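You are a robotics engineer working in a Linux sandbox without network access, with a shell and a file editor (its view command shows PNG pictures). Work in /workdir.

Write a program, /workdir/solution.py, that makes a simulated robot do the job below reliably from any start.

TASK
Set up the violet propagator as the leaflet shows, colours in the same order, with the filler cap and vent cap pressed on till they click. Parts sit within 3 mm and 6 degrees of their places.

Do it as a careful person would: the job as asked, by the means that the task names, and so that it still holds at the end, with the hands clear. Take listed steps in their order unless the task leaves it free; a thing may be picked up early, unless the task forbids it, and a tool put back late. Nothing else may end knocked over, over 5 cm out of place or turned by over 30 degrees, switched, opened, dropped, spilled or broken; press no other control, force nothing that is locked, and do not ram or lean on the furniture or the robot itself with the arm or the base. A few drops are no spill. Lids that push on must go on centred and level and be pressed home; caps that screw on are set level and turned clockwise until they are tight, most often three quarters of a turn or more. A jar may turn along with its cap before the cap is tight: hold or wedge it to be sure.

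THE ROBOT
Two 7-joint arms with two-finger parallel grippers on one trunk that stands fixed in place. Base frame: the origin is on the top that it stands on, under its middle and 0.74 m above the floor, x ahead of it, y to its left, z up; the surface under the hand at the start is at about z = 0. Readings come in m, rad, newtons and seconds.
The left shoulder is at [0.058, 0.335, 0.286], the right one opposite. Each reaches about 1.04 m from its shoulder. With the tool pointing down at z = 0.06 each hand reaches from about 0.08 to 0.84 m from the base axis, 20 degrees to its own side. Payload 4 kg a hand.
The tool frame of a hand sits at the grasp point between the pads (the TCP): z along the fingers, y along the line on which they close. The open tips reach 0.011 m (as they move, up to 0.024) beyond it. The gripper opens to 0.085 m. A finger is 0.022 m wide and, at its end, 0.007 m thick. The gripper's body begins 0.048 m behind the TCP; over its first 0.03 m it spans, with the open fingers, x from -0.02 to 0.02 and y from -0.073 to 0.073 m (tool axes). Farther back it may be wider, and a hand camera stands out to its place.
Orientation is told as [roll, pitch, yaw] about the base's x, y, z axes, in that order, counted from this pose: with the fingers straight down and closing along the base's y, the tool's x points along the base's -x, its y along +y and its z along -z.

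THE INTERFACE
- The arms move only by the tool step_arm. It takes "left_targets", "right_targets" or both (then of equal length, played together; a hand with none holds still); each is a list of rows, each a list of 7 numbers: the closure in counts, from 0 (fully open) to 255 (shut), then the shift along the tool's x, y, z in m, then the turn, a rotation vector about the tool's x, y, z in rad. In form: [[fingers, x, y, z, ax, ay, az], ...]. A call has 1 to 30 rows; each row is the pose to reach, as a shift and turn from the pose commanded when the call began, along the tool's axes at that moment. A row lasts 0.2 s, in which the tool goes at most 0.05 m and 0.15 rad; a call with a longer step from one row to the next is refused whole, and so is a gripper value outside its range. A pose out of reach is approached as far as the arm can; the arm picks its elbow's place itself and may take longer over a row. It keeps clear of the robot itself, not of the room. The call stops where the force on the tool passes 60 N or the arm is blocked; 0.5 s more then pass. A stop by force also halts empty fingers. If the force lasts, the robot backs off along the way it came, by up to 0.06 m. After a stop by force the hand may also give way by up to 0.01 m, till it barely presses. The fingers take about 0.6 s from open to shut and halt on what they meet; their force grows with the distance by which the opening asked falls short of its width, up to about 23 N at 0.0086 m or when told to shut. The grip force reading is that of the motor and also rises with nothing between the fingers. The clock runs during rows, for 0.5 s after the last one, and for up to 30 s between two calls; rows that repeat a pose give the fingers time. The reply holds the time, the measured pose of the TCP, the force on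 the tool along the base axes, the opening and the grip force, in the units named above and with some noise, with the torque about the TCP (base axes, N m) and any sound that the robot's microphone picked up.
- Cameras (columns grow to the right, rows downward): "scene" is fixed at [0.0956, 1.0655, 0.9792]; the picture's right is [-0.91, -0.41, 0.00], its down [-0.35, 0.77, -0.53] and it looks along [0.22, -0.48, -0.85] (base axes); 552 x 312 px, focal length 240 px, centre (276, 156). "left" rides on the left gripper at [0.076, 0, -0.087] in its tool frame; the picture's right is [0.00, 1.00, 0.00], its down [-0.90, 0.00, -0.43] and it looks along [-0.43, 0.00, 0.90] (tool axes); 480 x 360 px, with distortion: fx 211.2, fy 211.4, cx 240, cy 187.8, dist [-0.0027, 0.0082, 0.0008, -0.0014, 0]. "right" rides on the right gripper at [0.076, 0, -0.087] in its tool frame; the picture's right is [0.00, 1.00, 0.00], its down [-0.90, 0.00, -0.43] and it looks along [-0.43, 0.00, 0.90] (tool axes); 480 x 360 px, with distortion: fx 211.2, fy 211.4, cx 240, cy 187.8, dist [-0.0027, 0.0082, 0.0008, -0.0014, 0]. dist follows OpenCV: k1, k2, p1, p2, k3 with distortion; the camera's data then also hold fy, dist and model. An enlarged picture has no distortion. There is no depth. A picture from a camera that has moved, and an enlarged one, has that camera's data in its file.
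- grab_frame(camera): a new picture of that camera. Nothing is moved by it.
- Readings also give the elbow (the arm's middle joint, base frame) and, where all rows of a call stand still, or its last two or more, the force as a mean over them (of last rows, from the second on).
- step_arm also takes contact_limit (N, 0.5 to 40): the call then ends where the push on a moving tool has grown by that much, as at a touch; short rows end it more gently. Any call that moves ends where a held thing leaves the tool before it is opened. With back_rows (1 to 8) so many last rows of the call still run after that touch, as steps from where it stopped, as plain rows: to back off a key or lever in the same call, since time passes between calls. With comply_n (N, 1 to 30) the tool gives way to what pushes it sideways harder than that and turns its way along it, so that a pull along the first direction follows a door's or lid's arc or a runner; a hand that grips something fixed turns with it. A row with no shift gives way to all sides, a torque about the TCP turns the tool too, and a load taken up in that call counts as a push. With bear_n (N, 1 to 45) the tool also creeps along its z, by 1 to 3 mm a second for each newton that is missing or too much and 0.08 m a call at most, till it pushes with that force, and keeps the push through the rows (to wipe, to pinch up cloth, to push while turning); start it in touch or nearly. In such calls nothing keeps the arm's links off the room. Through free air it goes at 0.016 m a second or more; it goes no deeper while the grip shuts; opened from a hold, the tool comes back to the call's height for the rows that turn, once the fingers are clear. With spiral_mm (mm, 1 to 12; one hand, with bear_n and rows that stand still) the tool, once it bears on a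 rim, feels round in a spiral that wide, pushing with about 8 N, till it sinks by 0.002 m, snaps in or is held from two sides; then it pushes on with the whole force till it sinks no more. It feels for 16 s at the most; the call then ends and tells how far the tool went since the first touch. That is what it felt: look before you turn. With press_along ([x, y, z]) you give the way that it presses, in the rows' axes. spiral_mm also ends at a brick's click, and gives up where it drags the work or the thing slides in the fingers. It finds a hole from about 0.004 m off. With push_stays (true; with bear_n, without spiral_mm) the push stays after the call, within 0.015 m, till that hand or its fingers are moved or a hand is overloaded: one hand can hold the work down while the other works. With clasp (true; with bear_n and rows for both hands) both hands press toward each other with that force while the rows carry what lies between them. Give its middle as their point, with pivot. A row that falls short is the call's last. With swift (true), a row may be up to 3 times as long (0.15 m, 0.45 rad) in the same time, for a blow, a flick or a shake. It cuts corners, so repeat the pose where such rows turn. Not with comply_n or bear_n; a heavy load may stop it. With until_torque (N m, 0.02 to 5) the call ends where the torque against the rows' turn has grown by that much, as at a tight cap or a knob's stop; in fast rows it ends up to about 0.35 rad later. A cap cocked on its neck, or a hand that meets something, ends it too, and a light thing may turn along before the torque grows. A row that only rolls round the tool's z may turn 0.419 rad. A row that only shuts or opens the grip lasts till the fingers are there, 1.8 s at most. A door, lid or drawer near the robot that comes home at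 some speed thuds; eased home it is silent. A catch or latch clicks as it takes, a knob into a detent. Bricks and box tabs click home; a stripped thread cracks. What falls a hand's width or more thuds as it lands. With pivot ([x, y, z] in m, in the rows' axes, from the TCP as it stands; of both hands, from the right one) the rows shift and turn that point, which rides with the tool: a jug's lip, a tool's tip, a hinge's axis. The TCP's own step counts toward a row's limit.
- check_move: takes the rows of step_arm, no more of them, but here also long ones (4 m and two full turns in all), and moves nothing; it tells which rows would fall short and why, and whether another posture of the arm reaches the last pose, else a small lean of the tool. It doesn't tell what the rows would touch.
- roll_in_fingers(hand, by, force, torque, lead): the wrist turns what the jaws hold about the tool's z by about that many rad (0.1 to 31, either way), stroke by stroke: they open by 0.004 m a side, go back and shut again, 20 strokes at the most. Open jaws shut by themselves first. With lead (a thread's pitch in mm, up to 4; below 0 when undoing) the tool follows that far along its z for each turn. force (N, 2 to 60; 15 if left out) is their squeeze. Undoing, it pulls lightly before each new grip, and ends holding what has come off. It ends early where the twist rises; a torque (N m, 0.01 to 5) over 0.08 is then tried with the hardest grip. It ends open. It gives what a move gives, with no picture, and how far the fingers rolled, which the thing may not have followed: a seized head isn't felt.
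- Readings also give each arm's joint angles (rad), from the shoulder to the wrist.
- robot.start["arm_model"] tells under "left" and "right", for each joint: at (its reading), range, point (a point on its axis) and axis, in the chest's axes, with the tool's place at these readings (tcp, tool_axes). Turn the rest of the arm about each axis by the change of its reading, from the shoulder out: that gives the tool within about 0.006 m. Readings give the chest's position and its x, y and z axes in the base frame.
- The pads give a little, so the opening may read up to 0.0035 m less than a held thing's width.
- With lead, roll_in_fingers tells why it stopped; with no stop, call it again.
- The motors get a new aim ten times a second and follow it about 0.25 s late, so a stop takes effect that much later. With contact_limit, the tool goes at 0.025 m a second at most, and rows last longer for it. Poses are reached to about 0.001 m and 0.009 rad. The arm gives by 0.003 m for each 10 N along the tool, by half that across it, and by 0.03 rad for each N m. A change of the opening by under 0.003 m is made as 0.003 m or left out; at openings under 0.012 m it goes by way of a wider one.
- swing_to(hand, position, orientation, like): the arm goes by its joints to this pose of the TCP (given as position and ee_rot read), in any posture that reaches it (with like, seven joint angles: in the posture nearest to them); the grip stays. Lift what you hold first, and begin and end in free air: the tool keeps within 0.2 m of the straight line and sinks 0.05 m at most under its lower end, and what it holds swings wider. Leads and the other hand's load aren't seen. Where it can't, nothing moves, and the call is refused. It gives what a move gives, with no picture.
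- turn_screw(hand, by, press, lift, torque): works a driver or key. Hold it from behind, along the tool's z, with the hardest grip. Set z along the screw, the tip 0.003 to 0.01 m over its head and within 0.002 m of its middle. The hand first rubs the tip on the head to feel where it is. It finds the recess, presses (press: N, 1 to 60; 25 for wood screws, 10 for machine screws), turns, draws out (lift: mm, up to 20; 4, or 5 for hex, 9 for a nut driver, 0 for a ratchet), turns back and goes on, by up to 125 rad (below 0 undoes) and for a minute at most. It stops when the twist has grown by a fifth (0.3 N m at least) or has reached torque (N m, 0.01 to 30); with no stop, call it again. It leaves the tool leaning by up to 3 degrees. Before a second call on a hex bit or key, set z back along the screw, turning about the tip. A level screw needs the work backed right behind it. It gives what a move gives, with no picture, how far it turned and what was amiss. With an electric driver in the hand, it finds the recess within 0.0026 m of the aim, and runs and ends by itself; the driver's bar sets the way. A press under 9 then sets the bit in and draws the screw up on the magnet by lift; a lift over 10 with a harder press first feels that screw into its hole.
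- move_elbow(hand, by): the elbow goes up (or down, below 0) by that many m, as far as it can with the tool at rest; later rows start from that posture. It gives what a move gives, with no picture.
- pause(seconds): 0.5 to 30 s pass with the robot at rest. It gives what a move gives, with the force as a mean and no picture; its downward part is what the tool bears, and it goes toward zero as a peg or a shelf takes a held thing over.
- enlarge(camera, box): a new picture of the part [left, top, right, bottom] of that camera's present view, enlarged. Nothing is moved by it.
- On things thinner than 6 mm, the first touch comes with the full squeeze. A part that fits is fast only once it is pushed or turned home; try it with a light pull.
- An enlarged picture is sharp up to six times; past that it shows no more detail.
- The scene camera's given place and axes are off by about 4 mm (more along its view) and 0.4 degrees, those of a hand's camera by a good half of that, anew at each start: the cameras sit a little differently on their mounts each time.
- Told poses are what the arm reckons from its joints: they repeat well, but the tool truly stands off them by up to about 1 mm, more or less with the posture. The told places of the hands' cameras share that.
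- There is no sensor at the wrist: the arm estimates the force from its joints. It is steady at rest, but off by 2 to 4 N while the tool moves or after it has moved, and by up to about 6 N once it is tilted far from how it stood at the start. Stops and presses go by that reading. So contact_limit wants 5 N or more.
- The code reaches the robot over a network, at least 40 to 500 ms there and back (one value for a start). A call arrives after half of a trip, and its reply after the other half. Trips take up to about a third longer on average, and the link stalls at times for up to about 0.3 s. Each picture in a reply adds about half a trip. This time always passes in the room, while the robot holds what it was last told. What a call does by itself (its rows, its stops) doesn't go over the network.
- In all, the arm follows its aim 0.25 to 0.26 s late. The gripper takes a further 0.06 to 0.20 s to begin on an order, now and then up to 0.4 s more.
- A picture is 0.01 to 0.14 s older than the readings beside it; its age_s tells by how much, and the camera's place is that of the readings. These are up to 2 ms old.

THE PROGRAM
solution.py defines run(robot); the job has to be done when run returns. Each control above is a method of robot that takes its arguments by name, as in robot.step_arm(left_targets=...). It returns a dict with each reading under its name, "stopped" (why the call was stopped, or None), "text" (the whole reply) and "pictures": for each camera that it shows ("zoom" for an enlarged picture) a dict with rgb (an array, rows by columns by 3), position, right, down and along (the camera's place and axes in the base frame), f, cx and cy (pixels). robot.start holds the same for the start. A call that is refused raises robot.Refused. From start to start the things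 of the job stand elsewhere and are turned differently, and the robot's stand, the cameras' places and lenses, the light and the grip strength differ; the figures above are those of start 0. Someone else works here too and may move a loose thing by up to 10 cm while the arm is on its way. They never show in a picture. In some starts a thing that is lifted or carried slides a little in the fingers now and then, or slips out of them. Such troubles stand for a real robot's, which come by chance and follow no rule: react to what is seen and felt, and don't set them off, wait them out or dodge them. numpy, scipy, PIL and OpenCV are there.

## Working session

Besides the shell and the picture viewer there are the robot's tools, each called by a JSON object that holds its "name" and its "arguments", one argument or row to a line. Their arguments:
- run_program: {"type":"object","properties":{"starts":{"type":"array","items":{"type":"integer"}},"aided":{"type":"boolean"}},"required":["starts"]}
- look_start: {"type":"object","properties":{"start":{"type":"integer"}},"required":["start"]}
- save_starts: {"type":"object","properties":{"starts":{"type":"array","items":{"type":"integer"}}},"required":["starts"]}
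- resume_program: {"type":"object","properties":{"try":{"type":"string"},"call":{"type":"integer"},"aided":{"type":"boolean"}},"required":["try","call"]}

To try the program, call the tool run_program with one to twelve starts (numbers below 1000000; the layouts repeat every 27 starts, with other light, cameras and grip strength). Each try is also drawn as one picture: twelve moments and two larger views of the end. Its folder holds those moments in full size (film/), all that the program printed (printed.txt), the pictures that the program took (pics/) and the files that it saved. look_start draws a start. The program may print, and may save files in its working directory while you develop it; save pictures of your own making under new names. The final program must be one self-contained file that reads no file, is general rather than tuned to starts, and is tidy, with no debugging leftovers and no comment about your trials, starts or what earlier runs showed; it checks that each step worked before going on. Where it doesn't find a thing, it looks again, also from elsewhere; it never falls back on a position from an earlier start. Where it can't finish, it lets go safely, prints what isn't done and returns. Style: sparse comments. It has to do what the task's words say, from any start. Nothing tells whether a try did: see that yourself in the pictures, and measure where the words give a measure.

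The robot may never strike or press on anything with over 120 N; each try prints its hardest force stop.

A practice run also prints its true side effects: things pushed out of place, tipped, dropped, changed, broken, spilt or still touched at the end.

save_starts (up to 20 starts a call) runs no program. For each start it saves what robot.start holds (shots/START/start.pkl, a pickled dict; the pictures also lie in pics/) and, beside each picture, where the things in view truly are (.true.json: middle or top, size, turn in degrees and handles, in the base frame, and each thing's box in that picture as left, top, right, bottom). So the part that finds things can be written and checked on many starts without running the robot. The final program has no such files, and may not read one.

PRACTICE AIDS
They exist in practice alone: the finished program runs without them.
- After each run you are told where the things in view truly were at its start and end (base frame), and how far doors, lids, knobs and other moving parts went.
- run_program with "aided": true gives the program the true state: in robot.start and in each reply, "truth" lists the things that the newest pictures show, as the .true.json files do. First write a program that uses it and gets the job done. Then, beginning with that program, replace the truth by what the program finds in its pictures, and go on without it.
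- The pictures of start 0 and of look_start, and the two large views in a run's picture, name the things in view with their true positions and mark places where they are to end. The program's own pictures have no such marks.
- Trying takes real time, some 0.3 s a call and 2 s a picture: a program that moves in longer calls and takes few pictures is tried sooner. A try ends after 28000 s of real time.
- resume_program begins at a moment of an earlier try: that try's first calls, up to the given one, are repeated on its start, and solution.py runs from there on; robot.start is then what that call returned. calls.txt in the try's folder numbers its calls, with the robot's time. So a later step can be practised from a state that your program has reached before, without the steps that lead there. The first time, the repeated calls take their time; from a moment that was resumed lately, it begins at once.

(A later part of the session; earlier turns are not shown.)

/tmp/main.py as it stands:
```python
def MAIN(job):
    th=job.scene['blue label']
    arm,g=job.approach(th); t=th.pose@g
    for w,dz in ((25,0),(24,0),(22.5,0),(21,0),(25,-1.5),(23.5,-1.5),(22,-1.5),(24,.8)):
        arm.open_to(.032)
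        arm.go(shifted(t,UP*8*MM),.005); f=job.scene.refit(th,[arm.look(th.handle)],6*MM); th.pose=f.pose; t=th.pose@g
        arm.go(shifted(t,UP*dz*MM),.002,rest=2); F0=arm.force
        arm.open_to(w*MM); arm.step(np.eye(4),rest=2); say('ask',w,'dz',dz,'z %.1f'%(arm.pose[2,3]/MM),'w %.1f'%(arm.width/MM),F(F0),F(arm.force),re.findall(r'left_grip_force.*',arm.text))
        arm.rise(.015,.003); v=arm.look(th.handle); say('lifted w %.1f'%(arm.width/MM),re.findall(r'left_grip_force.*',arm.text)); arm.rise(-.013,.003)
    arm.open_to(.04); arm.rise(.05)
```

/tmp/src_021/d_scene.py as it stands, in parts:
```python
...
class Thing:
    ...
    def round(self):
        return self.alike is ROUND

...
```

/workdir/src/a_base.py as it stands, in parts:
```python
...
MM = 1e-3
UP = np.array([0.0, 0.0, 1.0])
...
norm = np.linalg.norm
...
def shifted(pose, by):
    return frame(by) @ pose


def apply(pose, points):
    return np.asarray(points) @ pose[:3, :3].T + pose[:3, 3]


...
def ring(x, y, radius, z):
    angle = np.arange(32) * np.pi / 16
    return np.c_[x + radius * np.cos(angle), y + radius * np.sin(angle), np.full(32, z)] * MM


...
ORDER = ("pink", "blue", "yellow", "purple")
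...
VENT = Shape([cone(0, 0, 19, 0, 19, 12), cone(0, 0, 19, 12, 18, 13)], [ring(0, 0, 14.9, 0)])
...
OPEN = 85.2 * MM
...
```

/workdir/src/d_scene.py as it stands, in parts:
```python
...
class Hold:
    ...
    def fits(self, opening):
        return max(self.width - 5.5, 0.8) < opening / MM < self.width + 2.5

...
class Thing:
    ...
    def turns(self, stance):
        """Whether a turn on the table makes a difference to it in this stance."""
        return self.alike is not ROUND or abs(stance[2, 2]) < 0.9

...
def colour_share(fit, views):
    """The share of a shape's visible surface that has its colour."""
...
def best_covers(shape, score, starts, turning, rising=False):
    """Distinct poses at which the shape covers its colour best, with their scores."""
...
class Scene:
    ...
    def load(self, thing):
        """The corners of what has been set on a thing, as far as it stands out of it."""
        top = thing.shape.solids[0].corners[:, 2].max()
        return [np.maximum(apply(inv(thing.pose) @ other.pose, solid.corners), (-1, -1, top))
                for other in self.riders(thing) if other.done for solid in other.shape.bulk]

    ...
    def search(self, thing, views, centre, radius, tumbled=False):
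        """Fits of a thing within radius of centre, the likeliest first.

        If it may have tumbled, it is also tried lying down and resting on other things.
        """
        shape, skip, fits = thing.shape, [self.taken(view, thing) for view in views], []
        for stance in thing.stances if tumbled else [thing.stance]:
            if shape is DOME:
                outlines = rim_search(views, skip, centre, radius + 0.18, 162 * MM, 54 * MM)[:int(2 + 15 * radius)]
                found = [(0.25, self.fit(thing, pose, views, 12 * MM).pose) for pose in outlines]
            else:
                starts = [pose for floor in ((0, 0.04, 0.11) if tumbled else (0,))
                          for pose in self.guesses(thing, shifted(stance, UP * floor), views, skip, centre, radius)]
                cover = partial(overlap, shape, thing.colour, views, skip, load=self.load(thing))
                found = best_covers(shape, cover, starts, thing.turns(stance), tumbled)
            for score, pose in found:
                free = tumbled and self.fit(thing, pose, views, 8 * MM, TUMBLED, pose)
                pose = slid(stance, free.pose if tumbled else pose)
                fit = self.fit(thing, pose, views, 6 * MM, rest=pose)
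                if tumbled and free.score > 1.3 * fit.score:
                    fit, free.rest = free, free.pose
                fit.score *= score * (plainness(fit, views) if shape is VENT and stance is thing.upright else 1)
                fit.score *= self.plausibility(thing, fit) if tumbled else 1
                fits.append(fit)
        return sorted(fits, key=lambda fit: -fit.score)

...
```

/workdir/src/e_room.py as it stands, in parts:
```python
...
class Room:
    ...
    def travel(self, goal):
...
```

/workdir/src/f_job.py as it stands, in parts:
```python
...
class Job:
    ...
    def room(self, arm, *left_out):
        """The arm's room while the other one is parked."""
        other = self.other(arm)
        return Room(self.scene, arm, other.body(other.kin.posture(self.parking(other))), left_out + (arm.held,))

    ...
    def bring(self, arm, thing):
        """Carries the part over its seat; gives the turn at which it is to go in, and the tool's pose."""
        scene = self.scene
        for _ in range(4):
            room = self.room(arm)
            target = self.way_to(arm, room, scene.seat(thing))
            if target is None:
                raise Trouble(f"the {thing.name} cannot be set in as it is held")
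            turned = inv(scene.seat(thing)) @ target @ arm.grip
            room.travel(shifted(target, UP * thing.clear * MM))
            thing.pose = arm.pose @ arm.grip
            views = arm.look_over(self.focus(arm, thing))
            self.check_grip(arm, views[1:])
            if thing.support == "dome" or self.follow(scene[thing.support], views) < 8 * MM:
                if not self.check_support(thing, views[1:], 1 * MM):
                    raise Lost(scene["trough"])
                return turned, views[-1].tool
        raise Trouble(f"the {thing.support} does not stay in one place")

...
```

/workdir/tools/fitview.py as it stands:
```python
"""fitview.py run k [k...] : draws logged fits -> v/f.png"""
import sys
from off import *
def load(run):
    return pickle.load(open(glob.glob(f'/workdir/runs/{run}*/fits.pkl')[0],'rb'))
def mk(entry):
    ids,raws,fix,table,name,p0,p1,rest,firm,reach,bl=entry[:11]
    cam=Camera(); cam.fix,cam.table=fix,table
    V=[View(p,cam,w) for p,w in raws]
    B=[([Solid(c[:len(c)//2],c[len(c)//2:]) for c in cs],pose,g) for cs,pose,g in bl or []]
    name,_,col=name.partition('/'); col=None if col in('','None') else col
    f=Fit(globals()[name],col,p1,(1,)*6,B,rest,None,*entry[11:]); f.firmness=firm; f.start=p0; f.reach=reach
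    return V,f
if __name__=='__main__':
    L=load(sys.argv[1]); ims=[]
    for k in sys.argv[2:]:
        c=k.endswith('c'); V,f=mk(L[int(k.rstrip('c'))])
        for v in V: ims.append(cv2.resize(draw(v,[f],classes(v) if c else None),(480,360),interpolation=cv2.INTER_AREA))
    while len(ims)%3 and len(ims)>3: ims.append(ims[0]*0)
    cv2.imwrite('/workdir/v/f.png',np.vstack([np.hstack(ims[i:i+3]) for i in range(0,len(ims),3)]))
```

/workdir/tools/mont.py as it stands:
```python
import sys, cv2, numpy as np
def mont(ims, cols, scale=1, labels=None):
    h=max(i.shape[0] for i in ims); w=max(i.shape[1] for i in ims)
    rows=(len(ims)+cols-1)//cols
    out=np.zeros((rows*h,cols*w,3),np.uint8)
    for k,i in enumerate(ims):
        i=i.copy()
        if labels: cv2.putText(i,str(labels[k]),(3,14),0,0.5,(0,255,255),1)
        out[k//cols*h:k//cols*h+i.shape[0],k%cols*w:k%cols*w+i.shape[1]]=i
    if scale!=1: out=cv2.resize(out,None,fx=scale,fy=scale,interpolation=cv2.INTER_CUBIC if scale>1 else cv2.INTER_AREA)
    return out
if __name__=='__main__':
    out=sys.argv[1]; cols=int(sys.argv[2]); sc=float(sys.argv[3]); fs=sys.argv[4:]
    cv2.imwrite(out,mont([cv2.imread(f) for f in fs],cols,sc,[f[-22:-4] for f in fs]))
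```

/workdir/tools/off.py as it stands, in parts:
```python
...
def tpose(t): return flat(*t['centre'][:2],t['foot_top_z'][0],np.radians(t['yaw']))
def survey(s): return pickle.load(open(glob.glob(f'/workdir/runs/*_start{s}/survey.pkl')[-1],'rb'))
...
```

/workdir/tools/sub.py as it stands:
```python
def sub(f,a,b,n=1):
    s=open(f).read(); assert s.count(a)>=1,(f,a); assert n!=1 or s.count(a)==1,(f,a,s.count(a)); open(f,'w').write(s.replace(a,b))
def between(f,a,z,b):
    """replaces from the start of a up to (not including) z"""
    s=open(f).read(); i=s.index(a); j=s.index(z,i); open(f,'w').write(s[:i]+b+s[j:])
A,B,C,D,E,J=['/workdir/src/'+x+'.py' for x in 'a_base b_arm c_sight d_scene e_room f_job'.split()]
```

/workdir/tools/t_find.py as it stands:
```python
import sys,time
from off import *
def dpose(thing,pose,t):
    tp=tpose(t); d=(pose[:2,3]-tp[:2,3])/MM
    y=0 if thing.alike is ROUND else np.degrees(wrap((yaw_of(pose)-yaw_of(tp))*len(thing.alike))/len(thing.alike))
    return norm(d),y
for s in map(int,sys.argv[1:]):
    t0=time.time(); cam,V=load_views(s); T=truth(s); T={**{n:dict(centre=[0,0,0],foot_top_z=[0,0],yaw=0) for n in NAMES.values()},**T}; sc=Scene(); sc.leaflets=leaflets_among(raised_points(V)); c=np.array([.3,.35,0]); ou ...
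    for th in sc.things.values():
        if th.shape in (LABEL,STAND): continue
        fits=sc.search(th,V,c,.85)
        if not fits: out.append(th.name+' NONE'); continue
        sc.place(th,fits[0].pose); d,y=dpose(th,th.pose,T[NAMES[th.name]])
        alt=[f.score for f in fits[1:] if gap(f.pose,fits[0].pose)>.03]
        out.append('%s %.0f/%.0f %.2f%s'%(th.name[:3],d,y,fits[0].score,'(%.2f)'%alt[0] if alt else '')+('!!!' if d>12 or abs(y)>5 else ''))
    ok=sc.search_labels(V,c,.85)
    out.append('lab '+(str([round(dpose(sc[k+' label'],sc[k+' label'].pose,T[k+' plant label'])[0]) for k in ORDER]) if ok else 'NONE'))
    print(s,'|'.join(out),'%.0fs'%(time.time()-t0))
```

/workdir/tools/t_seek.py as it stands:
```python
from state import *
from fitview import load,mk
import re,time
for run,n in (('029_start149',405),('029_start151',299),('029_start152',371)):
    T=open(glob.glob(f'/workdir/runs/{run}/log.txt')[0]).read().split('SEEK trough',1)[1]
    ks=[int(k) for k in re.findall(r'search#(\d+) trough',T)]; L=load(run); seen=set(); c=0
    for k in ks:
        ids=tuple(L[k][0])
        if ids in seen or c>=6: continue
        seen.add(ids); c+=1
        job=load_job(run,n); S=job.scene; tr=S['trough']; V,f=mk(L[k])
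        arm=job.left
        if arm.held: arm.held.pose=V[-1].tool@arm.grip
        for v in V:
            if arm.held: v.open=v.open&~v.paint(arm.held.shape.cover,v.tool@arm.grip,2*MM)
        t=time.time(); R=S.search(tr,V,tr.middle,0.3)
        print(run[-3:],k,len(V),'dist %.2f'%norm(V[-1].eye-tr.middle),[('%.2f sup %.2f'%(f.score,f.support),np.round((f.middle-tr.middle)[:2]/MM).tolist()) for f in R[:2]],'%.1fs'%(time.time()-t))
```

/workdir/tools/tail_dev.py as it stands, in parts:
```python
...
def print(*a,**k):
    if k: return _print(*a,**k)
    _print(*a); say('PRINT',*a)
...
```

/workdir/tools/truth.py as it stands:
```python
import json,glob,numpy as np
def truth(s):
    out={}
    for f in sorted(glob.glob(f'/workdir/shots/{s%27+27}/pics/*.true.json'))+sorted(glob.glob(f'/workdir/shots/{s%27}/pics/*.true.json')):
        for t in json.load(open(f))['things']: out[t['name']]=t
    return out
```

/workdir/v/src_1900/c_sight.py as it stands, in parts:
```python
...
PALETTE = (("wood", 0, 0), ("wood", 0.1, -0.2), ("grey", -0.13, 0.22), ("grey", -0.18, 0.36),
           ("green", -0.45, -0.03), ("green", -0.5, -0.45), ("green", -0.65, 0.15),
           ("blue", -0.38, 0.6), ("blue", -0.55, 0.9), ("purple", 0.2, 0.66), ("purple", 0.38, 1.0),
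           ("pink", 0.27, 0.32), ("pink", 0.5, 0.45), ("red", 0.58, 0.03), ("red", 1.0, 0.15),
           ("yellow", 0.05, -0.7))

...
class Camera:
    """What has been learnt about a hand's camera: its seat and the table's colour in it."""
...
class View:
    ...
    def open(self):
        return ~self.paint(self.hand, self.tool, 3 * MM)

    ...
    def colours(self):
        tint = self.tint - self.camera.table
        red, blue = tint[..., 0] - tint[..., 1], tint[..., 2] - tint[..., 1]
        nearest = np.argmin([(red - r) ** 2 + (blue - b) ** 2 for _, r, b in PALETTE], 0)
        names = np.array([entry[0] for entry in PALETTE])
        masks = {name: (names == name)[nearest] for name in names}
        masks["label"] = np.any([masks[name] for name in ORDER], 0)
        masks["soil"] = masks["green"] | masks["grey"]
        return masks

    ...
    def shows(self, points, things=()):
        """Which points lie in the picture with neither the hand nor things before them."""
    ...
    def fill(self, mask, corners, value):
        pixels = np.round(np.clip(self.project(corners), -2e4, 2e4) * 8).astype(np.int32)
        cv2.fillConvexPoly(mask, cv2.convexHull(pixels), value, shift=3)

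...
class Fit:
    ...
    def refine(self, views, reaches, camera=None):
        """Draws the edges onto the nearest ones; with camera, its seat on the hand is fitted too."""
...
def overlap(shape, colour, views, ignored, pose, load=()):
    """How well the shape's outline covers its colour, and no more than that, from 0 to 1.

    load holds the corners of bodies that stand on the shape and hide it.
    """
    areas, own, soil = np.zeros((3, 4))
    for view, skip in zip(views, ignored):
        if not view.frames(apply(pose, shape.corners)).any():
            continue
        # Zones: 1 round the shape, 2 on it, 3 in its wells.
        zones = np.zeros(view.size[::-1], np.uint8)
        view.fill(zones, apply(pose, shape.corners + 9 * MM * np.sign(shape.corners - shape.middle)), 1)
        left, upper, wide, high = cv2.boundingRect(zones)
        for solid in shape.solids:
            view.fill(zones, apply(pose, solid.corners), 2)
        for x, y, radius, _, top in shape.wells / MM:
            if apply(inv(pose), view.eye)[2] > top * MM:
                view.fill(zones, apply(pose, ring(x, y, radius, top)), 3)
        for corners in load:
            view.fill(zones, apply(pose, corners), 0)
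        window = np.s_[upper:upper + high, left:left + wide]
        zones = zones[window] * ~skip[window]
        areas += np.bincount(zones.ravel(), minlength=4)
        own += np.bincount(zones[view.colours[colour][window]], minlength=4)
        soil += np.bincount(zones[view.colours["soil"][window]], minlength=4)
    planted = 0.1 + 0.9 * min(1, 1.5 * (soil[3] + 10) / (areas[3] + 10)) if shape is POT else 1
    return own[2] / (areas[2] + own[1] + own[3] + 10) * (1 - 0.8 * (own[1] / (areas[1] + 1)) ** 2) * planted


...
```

View /workdir/v/f.png

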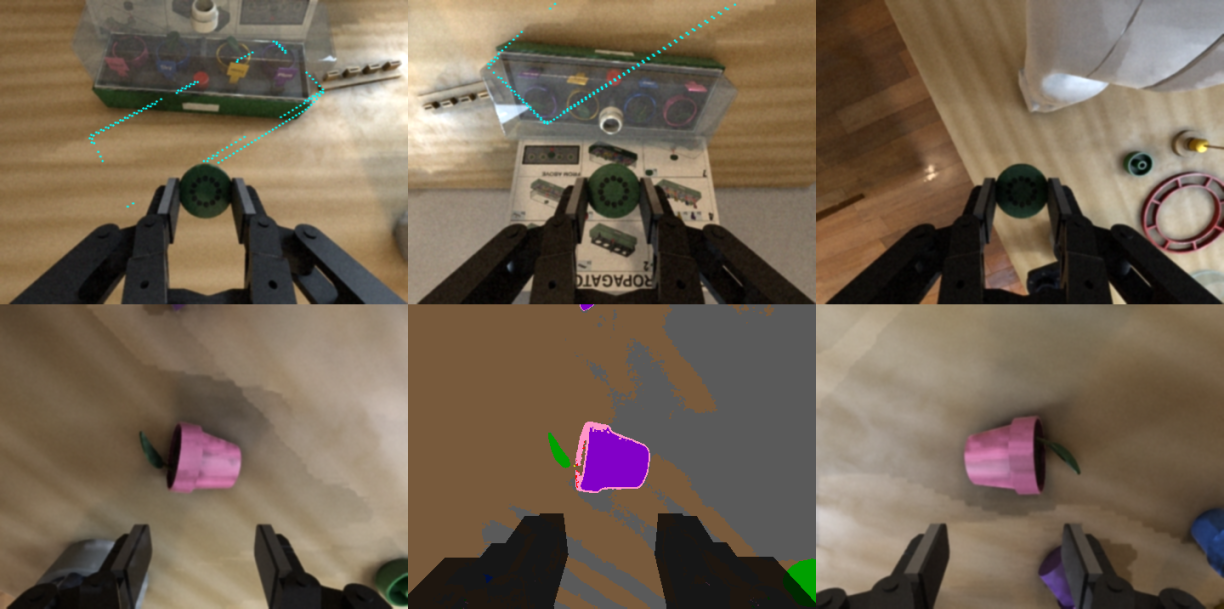

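```bash
cd /workdir/tools; cat > t_col.py <<'E'
from off import *
rows=[]; seen=set()
for r in sorted(glob.glob('/workdir/runs/*_start*/survey.pkl'))[::-1]:
    s=int(r.split('start')[1].split('/')[0])
    if s in seen or s%27==26: continue
    try: m,c,log=pickle.load(open(r,'rb')); cam=Camera(); V=[View(p,cam,OPEN) for p in log]
    except Exception: continue
    if len(V)<8: continue
    seen.add(s); T=truth(s%27)
    g=np.mgrid[0.1:0.4:0.01,0.035:0.635:0.01].reshape(2,-1).T; sp=np.c_[g,0*g[:,0]]; t=np.vstack([v.at(v.tint,sp[v.shows(sp)]) for v in V]); w=t[:,0]-t[:,2]; cam.table=np.median(t[w>=min(.15,np.median(w))],0)
    for col,name,pts in [(c,c+' pot',np.vstack([ring(0,0,26,41),ring(0,0,21,20)])) for c in ORDER]+[('red','filler cap',ring(0,0,5,16)),('green','vent cap',ring(0,0,12,13))]:
        if name not in T: continue
        P=tpose(T[name]); p=apply(P,pts)
        for k,v in enumerate(V):
            if 'pot' in name:
                d=v.eye-p; n=(p-P[:3,3])*(1,1,0); ok=(np.sum(d*n,1)/norm(d,axis=1)/norm(n,axis=1)>.45)
            else: ok=np.ones(len(p),bool)
            q=p[ok]; q=q[v.shows(q)]
            o=apply(P,ring(0,0,60,0)); o=o[v.shows(o)]
            if len(q)<6 or len(o)<8: continue
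            t=np.median(v.at(v.tint,q),0)-cam.table; l=np.median(v.at(v.tint,o),0)-cam.table
            rows.append((s,col,k,t[0]-t[1],t[2]-t[1],t[0],l[0]-l[1],l[2]-l[1],l[0],v.at(v.colours[col],q).mean()))
pickle.dump(rows,open('/tmp/col.pkl','wb')); print(len(seen),len(rows))
E
python3 t_col.py; cat > t_col2.py <<'E'
import pickle,numpy as np,cv2
from off import PALETTE
rows=pickle.load(open('/tmp/col.pkl','rb')); C=dict(pink=(200,150,255),purple=(200,0,130),blue=(255,120,0),yellow=(0,220,220),red=(0,0,255),green=(0,170,0))
ims=[np.zeros((520,480,3),np.uint8) for _ in range(3)]
def at(r,b): return int(200+r*220),int(340-b*220)
for s,c,k,r,b,l,lr,lb,ll,sh in rows:
    cv2.circle(ims[0],at(r,b),1,C[c],-1); cv2.circle(ims[1],at(r-lr,b-lb),1,C[c],-1)
    if c in('pink','purple'): cv2.circle(ims[2],at(l*.6+.6,b),1,C[c],-1)
for n,r,b in PALETTE: cv2.drawMarker(ims[0],at(r,b),(255,255,255),0,8)
cv2.imwrite('/workdir/v/f.png',np.hstack(ims))
for c in C:
    sh={}
    for x in rows:
        if x[1]==c: sh.setdefault(x[0],[]).append(x[-1])
    print(c,sorted((round(float(np.mean(v)),2),s) for s,v in sh.items())[:5])
E
python3 t_col2.py
```

```text
41 865
pink [(0.64, 168), (0.69, 170), (0.8, 6), (0.81, 147), (0.81, 152)]
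purple [(0.44, 116), (0.55, 169), (0.61, 167), (0.71, 9), (0.74, 119)]
blue [(0.52, 116), (0.56, 24), (0.6, 155), (0.65, 170), (0.67, 119)]
yellow [(0.71, 3), (0.84, 12), (0.89, 21), (0.92, 148), (0.93, 25)]
red [(0.62, 170), (0.66, 168), (0.69, 7), (0.69, 115), (0.75, 152)]
green [(0.73, 9), (0.81, 151), (0.83, 21), (0.83, 150), (0.86, 6)]
```

View /workdir/v/f.png

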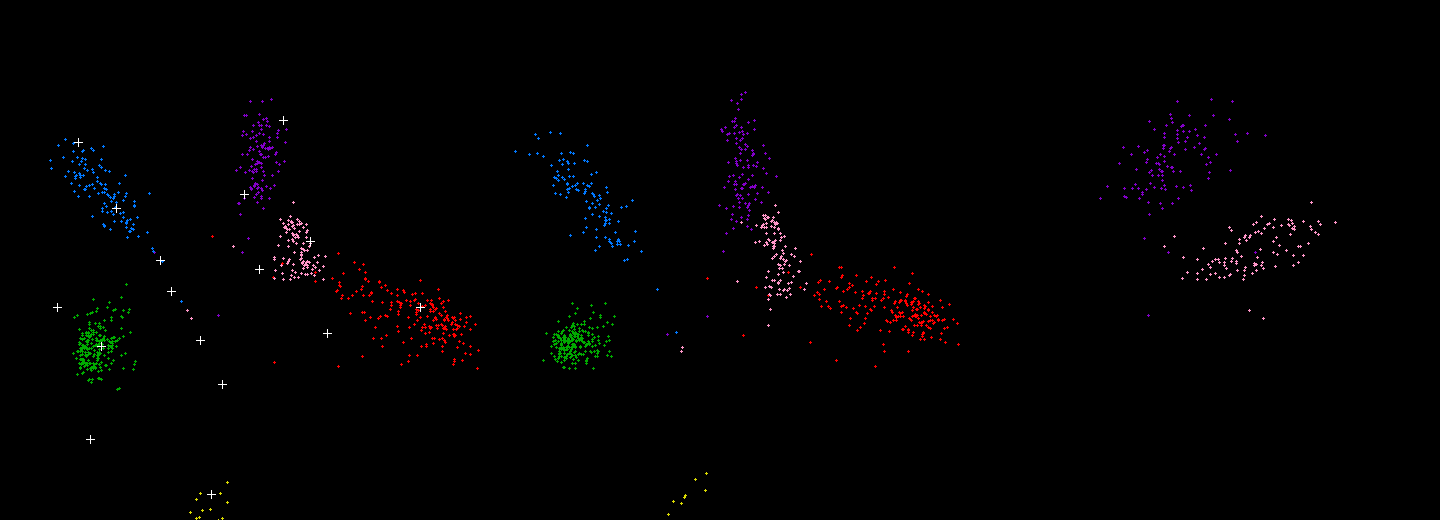

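```bash
cd /workdir/tools; cat > t_col3.py <<'E'
from off import *
from fitview import mk
out={}
for r in sorted(glob.glob('/workdir/runs/0[23]*/fits.pkl'))[-26:]:
    try: L=pickle.load(open(r,'rb'))
    except Exception: continue
    per={}
    for e in L:
        if len(e)<12 or e[4] not in ('LABEL/pink','LABEL/purple','POT/pink','POT/purple','FILLER/red') or len(e[1])>1 or len(per.setdefault(e[4],[]))>=5: continue
        V,f=mk(e); f.refine(V,(.6*MM,))
        if f.support>.7: per[e[4]].append(colour_share(f,V))
    for k,v in per.items(): out.setdefault(k,[]).extend(v)
for k,v in out.items(): print(k,len(v),np.percentile(v,[0,3,10,25,50]).round(2))
E
python3 t_col3.py > /tmp/f1.txt 2>&1 &
sleep 5; python3 - <<'E'
exec(open('/workdir/tools/sub.py').read())
sub(C,'''        masks["label"] =''','''        rosy, pale = masks["pink"] | masks["purple"], blue < 0.72 + 0.25 * tint[..., 0]
        masks["pink"], masks["purple"] = rosy & pale, rosy & ~pale
        masks["label"] =''')
sub(C,'''("red", 0.58, 0.03), ("red", 1.0, 0.15),
           ("yellow", 0.05, -0.7))''','''("red", 0.58, 0.03), ("red", 0.7, 0.3),
           ("red", 1.0, 0.15), ("yellow", 0.05, -0.7))''')
sub(C,'''view.fill(zones, apply(pose, corners), 0)''','''view.fill(zones, apply(pose, corners), 1)''')
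sub(C,'''# Zones: 1 round the shape, 2 on it''','''# Zones: 1 round the shape or on its load, 2 on it''')
sub(J,'''            room.travel(shifted(target, UP * thing.clear * MM))
            thing.pose = arm.pose @ arm.grip
''','''            # A hand that leans far would hide the dome's neck behind the cap, so it stays back a little.
            back = 0.09 * max(0, target[2, 0]) * target[:3, 0] * (1, 1, 0) * (thing.shape is VENT)
            room.travel(shifted(target, UP * thing.clear * MM - back))
            thing.pose = arm.pose @ arm.grip
''')
sub(D,'''                found = best_covers(shape, cover, starts, thing.turns(stance), tumbled)
''','''                found = best_covers(shape, cover, starts, thing.turns(stance), tumbled)
                if thing.rides and thing.pose is not None and not tumbled:
                    found.append((cover(thing.pose), thing.pose))
''')
E
python3 t_col3.py > /tmp/f2.txt 2>&1; wait; cat /tmp/f1.txt; echo; cat /tmp/f2.txt
```

```text
POT/pink 90 [0.01 0.2  0.51 0.79 0.9 ]
POT/purple 73 [0.55 0.67 0.78 0.83 0.89]
LABEL/pink 73 [0.39 0.58 0.74 0.9  0.98]
LABEL/purple 54 [0.38 0.61 0.74 0.84 0.92]
FILLER/red 55 [0.4  0.42 0.46 0.56 0.8 ]

POT/pink 90 [0.09 0.2  0.75 0.79 0.86]
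POT/purple 73 [0.53 0.64 0.66 0.78 0.85]
LABEL/pink 73 [0.73 0.77 0.89 0.97 0.99]
LABEL/purple 54 [0.38 0.53 0.63 0.82 0.88]
FILLER/red 55 [0.43 0.45 0.48 0.66 0.86]
```

```bash
cd /workdir/tools; sed -i "s/for run,n in (.*/for run,n in eval(sys.argv[1]):/; s/c>=6/c>=int(sys.argv[2])/; s/R=S.search(tr,V,tr.middle,0.3)/m=tr.middle; S.place(tr,tr.pose@flat(.07,.06,0,.2)); R=S.search(tr,V,tr.middle,0.3)/; s/f.middle-tr.middle/f.middle-m/; s/R\[:2\]/R[:1]/" t_seek.py; python3 t_seek.py "(('029_start149',405),('029_start151',299),('029_start152',371))" 4 > /tmp/f1.txt 2>&1 &  python3 t_seek.py "(('037_start171',520),)" 22 > /tmp/f2.txt 2>&1; wait; cut -c1-90 /tmp/f1.txt /tmp/f2.txt
```

```text
149 434 3 dist 0.37 [('0.00 sup 0.17', [-45.0, 60.0])] 0.6s
149 435 5 dist 0.47 [('0.21 sup 0.68', [-0.0, 4.0])] 3.1s
149 438 1 dist 0.45 [('0.00 sup 0.21', [-56.0, -72.0])] 0.1s
149 440 2 dist 0.45 [('0.00 sup 0.21', [-56.0, -72.0])] 0.2s
151 411 1 dist 0.36 [('0.02 sup 0.37', [116.0, 94.0])] 0.3s
151 412 2 dist 0.39 [('0.02 sup 0.39', [114.0, 84.0])] 0.4s
151 414 3 dist 0.35 [('0.00 sup 0.22', [43.0, 205.0])] 2.0s
151 417 1 dist 0.41 [('0.00 sup 0.26', [117.0, 90.0])] 0.4s
152 591 1 dist 0.41 [('0.01 sup 0.50', [71.0, -63.0])] 0.2s
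152 592 2 dist 0.41 [('0.00 sup 0.31', [66.0, -66.0])] 0.4s
152 593 3 dist 0.36 [('0.00 sup 0.31', [66.0, -66.0])] 0.4s
152 594 4 dist 0.33 [('0.11 sup 0.51', [-0.0, -1.0])] 1.1s
171 693 1 dist 0.39 [('0.37 sup 0.76', [0.0, -0.0])] 0.4s
171 694 2 dist 0.34 [('0.26 sup 0.72', [0.0, -0.0])] 1.0s
171 695 3 dist 0.39 [('0.28 sup 0.73', [0.0, -0.0])] 1.5s
171 696 4 dist 0.36 [('0.29 sup 0.72', [0.0, -0.0])] 1.6s
171 697 5 dist 0.34 [('0.03 sup 0.37', [0.0, -37.0])] 1.8s
171 701 1 dist 0.39 [('0.34 sup 0.74', [0.0, -0.0])] 0.4s
171 702 2 dist 0.37 [('0.13 sup 0.55', [1.0, -0.0])] 1.1s
171 703 3 dist 0.39 [('0.16 sup 0.58', [0.0, -0.0])] 0.8s
171 704 1 dist 0.57 [('0.00 sup 0.23', [53.0, -87.0])] 0.1s
171 705 2 dist 0.57 [('0.00 sup 0.21', [49.0, -65.0])] 0.3s
171 706 3 dist 0.61 [('0.00 sup 0.21', [49.0, -65.0])] 0.4s
171 707 1 dist 0.39 [('0.24 sup 0.66', [-0.0, -0.0])] 0.2s
171 708 2 dist 0.37 [('0.09 sup 0.49', [1.0, 2.0])] 0.5s
171 709 3 dist 0.39 [('0.10 sup 0.50', [2.0, 1.0])] 0.7s
171 710 5 dist 0.55 [('0.28 sup 0.74', [-2.0, 0.0])] 1.4s
171 713 1 dist 0.41 [('0.23 sup 0.66', [0.0, -0.0])] 0.2s
171 714 2 dist 0.39 [('0.13 sup 0.57', [1.0, 0.0])] 0.4s
171 715 3 dist 0.41 [('0.18 sup 0.63', [0.0, 0.0])] 0.7s
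171 716 1 dist 0.44 [('0.00 sup 0.18', [-35.0, 55.0])] 0.2s
171 717 2 dist 0.43 [('0.10 sup 0.50', [6.0, -5.0])] 0.7s
171 718 3 dist 0.44 [('0.21 sup 0.66', [0.0, -1.0])] 1.0s
171 720 4 dist 0.36 [('0.26 sup 0.69', [-0.0, -1.0])] 2.3s
```

```bash
cd /workdir; ls; wc -l src/*; cat tools/build.sh; (cd tools; timeout 560 python3 t_find.py 0 4 7 9 12 > /tmp/tf1.txt 2>&1 & timeout 560 python3 t_find.py 16 21 23 24 25 > /tmp/tf2.txt 2>&1; wait); tail -40 /tmp/tf1.txt /tmp/tf2.txt
```

```text
pics
runs
shots
solution.py
src
start0
tools
v
   297 src/a_base.py
   171 src/b_arm.py
   303 src/c_sight.py
   448 src/d_scene.py
   168 src/e_room.py
   568 src/f_job.py
  1955 total
#!/bin/bash
# build.sh final | dev [main.py] [state.pkl]
cd /workdir
cat src/[a-f]_*.py > solution.py
if [ "$1" = dev ]; then
  cat tools/tail_dev.py >> solution.py
  [ -n "$2" ] && [ "$2" != - ] && cat "$2" >> solution.py
  [ -n "$3" ] && python3 - "$3" >> solution.py <<'P'
import sys,base64,re
f=sys.argv[1]
print("import base64\nRESUME=pickle.loads(base64.b64decode(%r)); RESUME['calls']=%d"%(base64.b64encode(open(f,'rb').read()).decode(),int(re.findall(r'state(\d+)',f)[0])))
P
fi
python3 -c "import ast;ast.parse(open('solution.py').read())" && wc -l solution.pytail: option used in invalid context -- 4
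```

```bash
cd /workdir; tail -n 40 /tmp/tf1.txt; tail -n 40 /tmp/tf2.txt
```

```text
0 tro 3/-0 0.31(0.01)|hol 2/0 0.16(0.00)|pin 1/0 0.09(0.00)|blu 3/0 0.19|yel 1/0 0.07(0.01)|pur 1/0 0.11(0.00)|fil 1/0 0.39(0.04)|dom 4/1 0.05(0.01)|ven 2/0 0.23(0.00)|lab [2, 1, 1, 2] 44s
4 tro 3/0 0.32|hol 3/0 0.26(0.00)|pin 2/0 0.17(0.02)|blu 4/0 0.13(0.00)|yel 2/0 0.05(0.00)|pur 2/0 0.31|fil 3/0 0.39(0.04)|dom 10/0 0.04(0.01)|ven 1/0 0.38(0.01)|lab [2, 2, 2, 2] 42s
7 tro 3/1 0.36(0.04)|hol 3/-0 0.38(0.05)|pin 3/0 0.18(0.03)|blu 4/0 0.14|yel 2/0 0.10(0.00)|pur 3/0 0.18|fil 2/0 0.25(0.05)|dom 6/0 0.05(0.02)|ven 3/0 0.38(0.00)|lab [3, 2, 3, 3] 49s
9 tro 5/-0 0.25(0.01)|hol 7/1 0.15(0.00)|pin 3/0 0.16(0.02)|blu 3/0 0.14|yel 3/0 0.05|pur 3/0 0.15|fil 5/0 0.25(0.02)|dom 2/0 0.06(0.01)|ven 4/0 0.29(0.01)|lab [3, 3, 3, 4] 45s
12 tro 4/-0 0.33(0.07)|hol 3/-0 0.42(0.02)|pin 6/0 0.26(0.02)|blu 4/0 0.24(0.00)|yel 6/0 0.19(0.01)|pur 4/0 0.34(0.00)|fil 4/0 0.48|dom 5/-0 0.06(0.01)|ven 4/0 0.29(0.00)|lab [225, 222, 235, 251] 49s
16 tro 2/-1 0.58(0.04)|hol 1/0 0.43(0.00)|pin 0/0 0.14(0.03)|blu 1/0 0.38(0.01)|yel 1/0 0.13(0.00)|pur 2/0 0.43|fil 0/0 0.59(0.03)|dom 2/-1 0.10(0.01)|ven 1/0 0.42(0.00)|lab [1, 1, 2, 3] 44s
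21 tro 6/0 0.28|hol 5/-0 0.31(0.05)|pin 7/0 0.16(0.02)|blu 6/0 0.24(0.00)|yel 5/0 0.06(0.01)|pur 6/0 0.13(0.00)|fil 6/0 0.36(0.00)|dom 6/0 0.09(0.02)|ven 2/0 0.31(0.00)|lab [4, 4, 4, 4] 43s
23 tro 2/0 0.37(0.04)|hol 2/0 0.34(0.00)|pin 0/0 0.12(0.07)|blu 0/0 0.23(0.01)|yel 1/0 0.13(0.01)|pur 2/0 0.18(0.00)|fil 0/0 0.37(0.00)|dom 2/-0 0.07(0.01)|ven 1/0 0.38(0.00)|lab [2, 2, 3, 3] 46s
24 tro 2/0 0.34(0.03)|hol 2/0 0.41(0.00)|pin 1/0 0.14(0.03)|blu 3/0 0.05(0.00)|yel 2/0 0.08(0.00)|pur 2/0 0.11(0.00)|fil 654/0 0.35(0.04)!!!|dom 6/0 0.05(0.01)|ven 2/0 0.29(0.00)|lab [2, 3, 1, 4] 46s
25 tro 0/0 0.42(0.04)|hol 1/0 0.42(0.00)|pin 0/0 0.19(0.03)|blu 1/0 0.37(0.00)|yel 1/0 0.08(0.00)|pur 1/0 0.28(0.00)|fil 1/0 0.38(0.05)|dom 1/-1 0.10(0.02)|ven 1/0 0.48(0.00)|lab [2, 1, 2, 1] 49s
```

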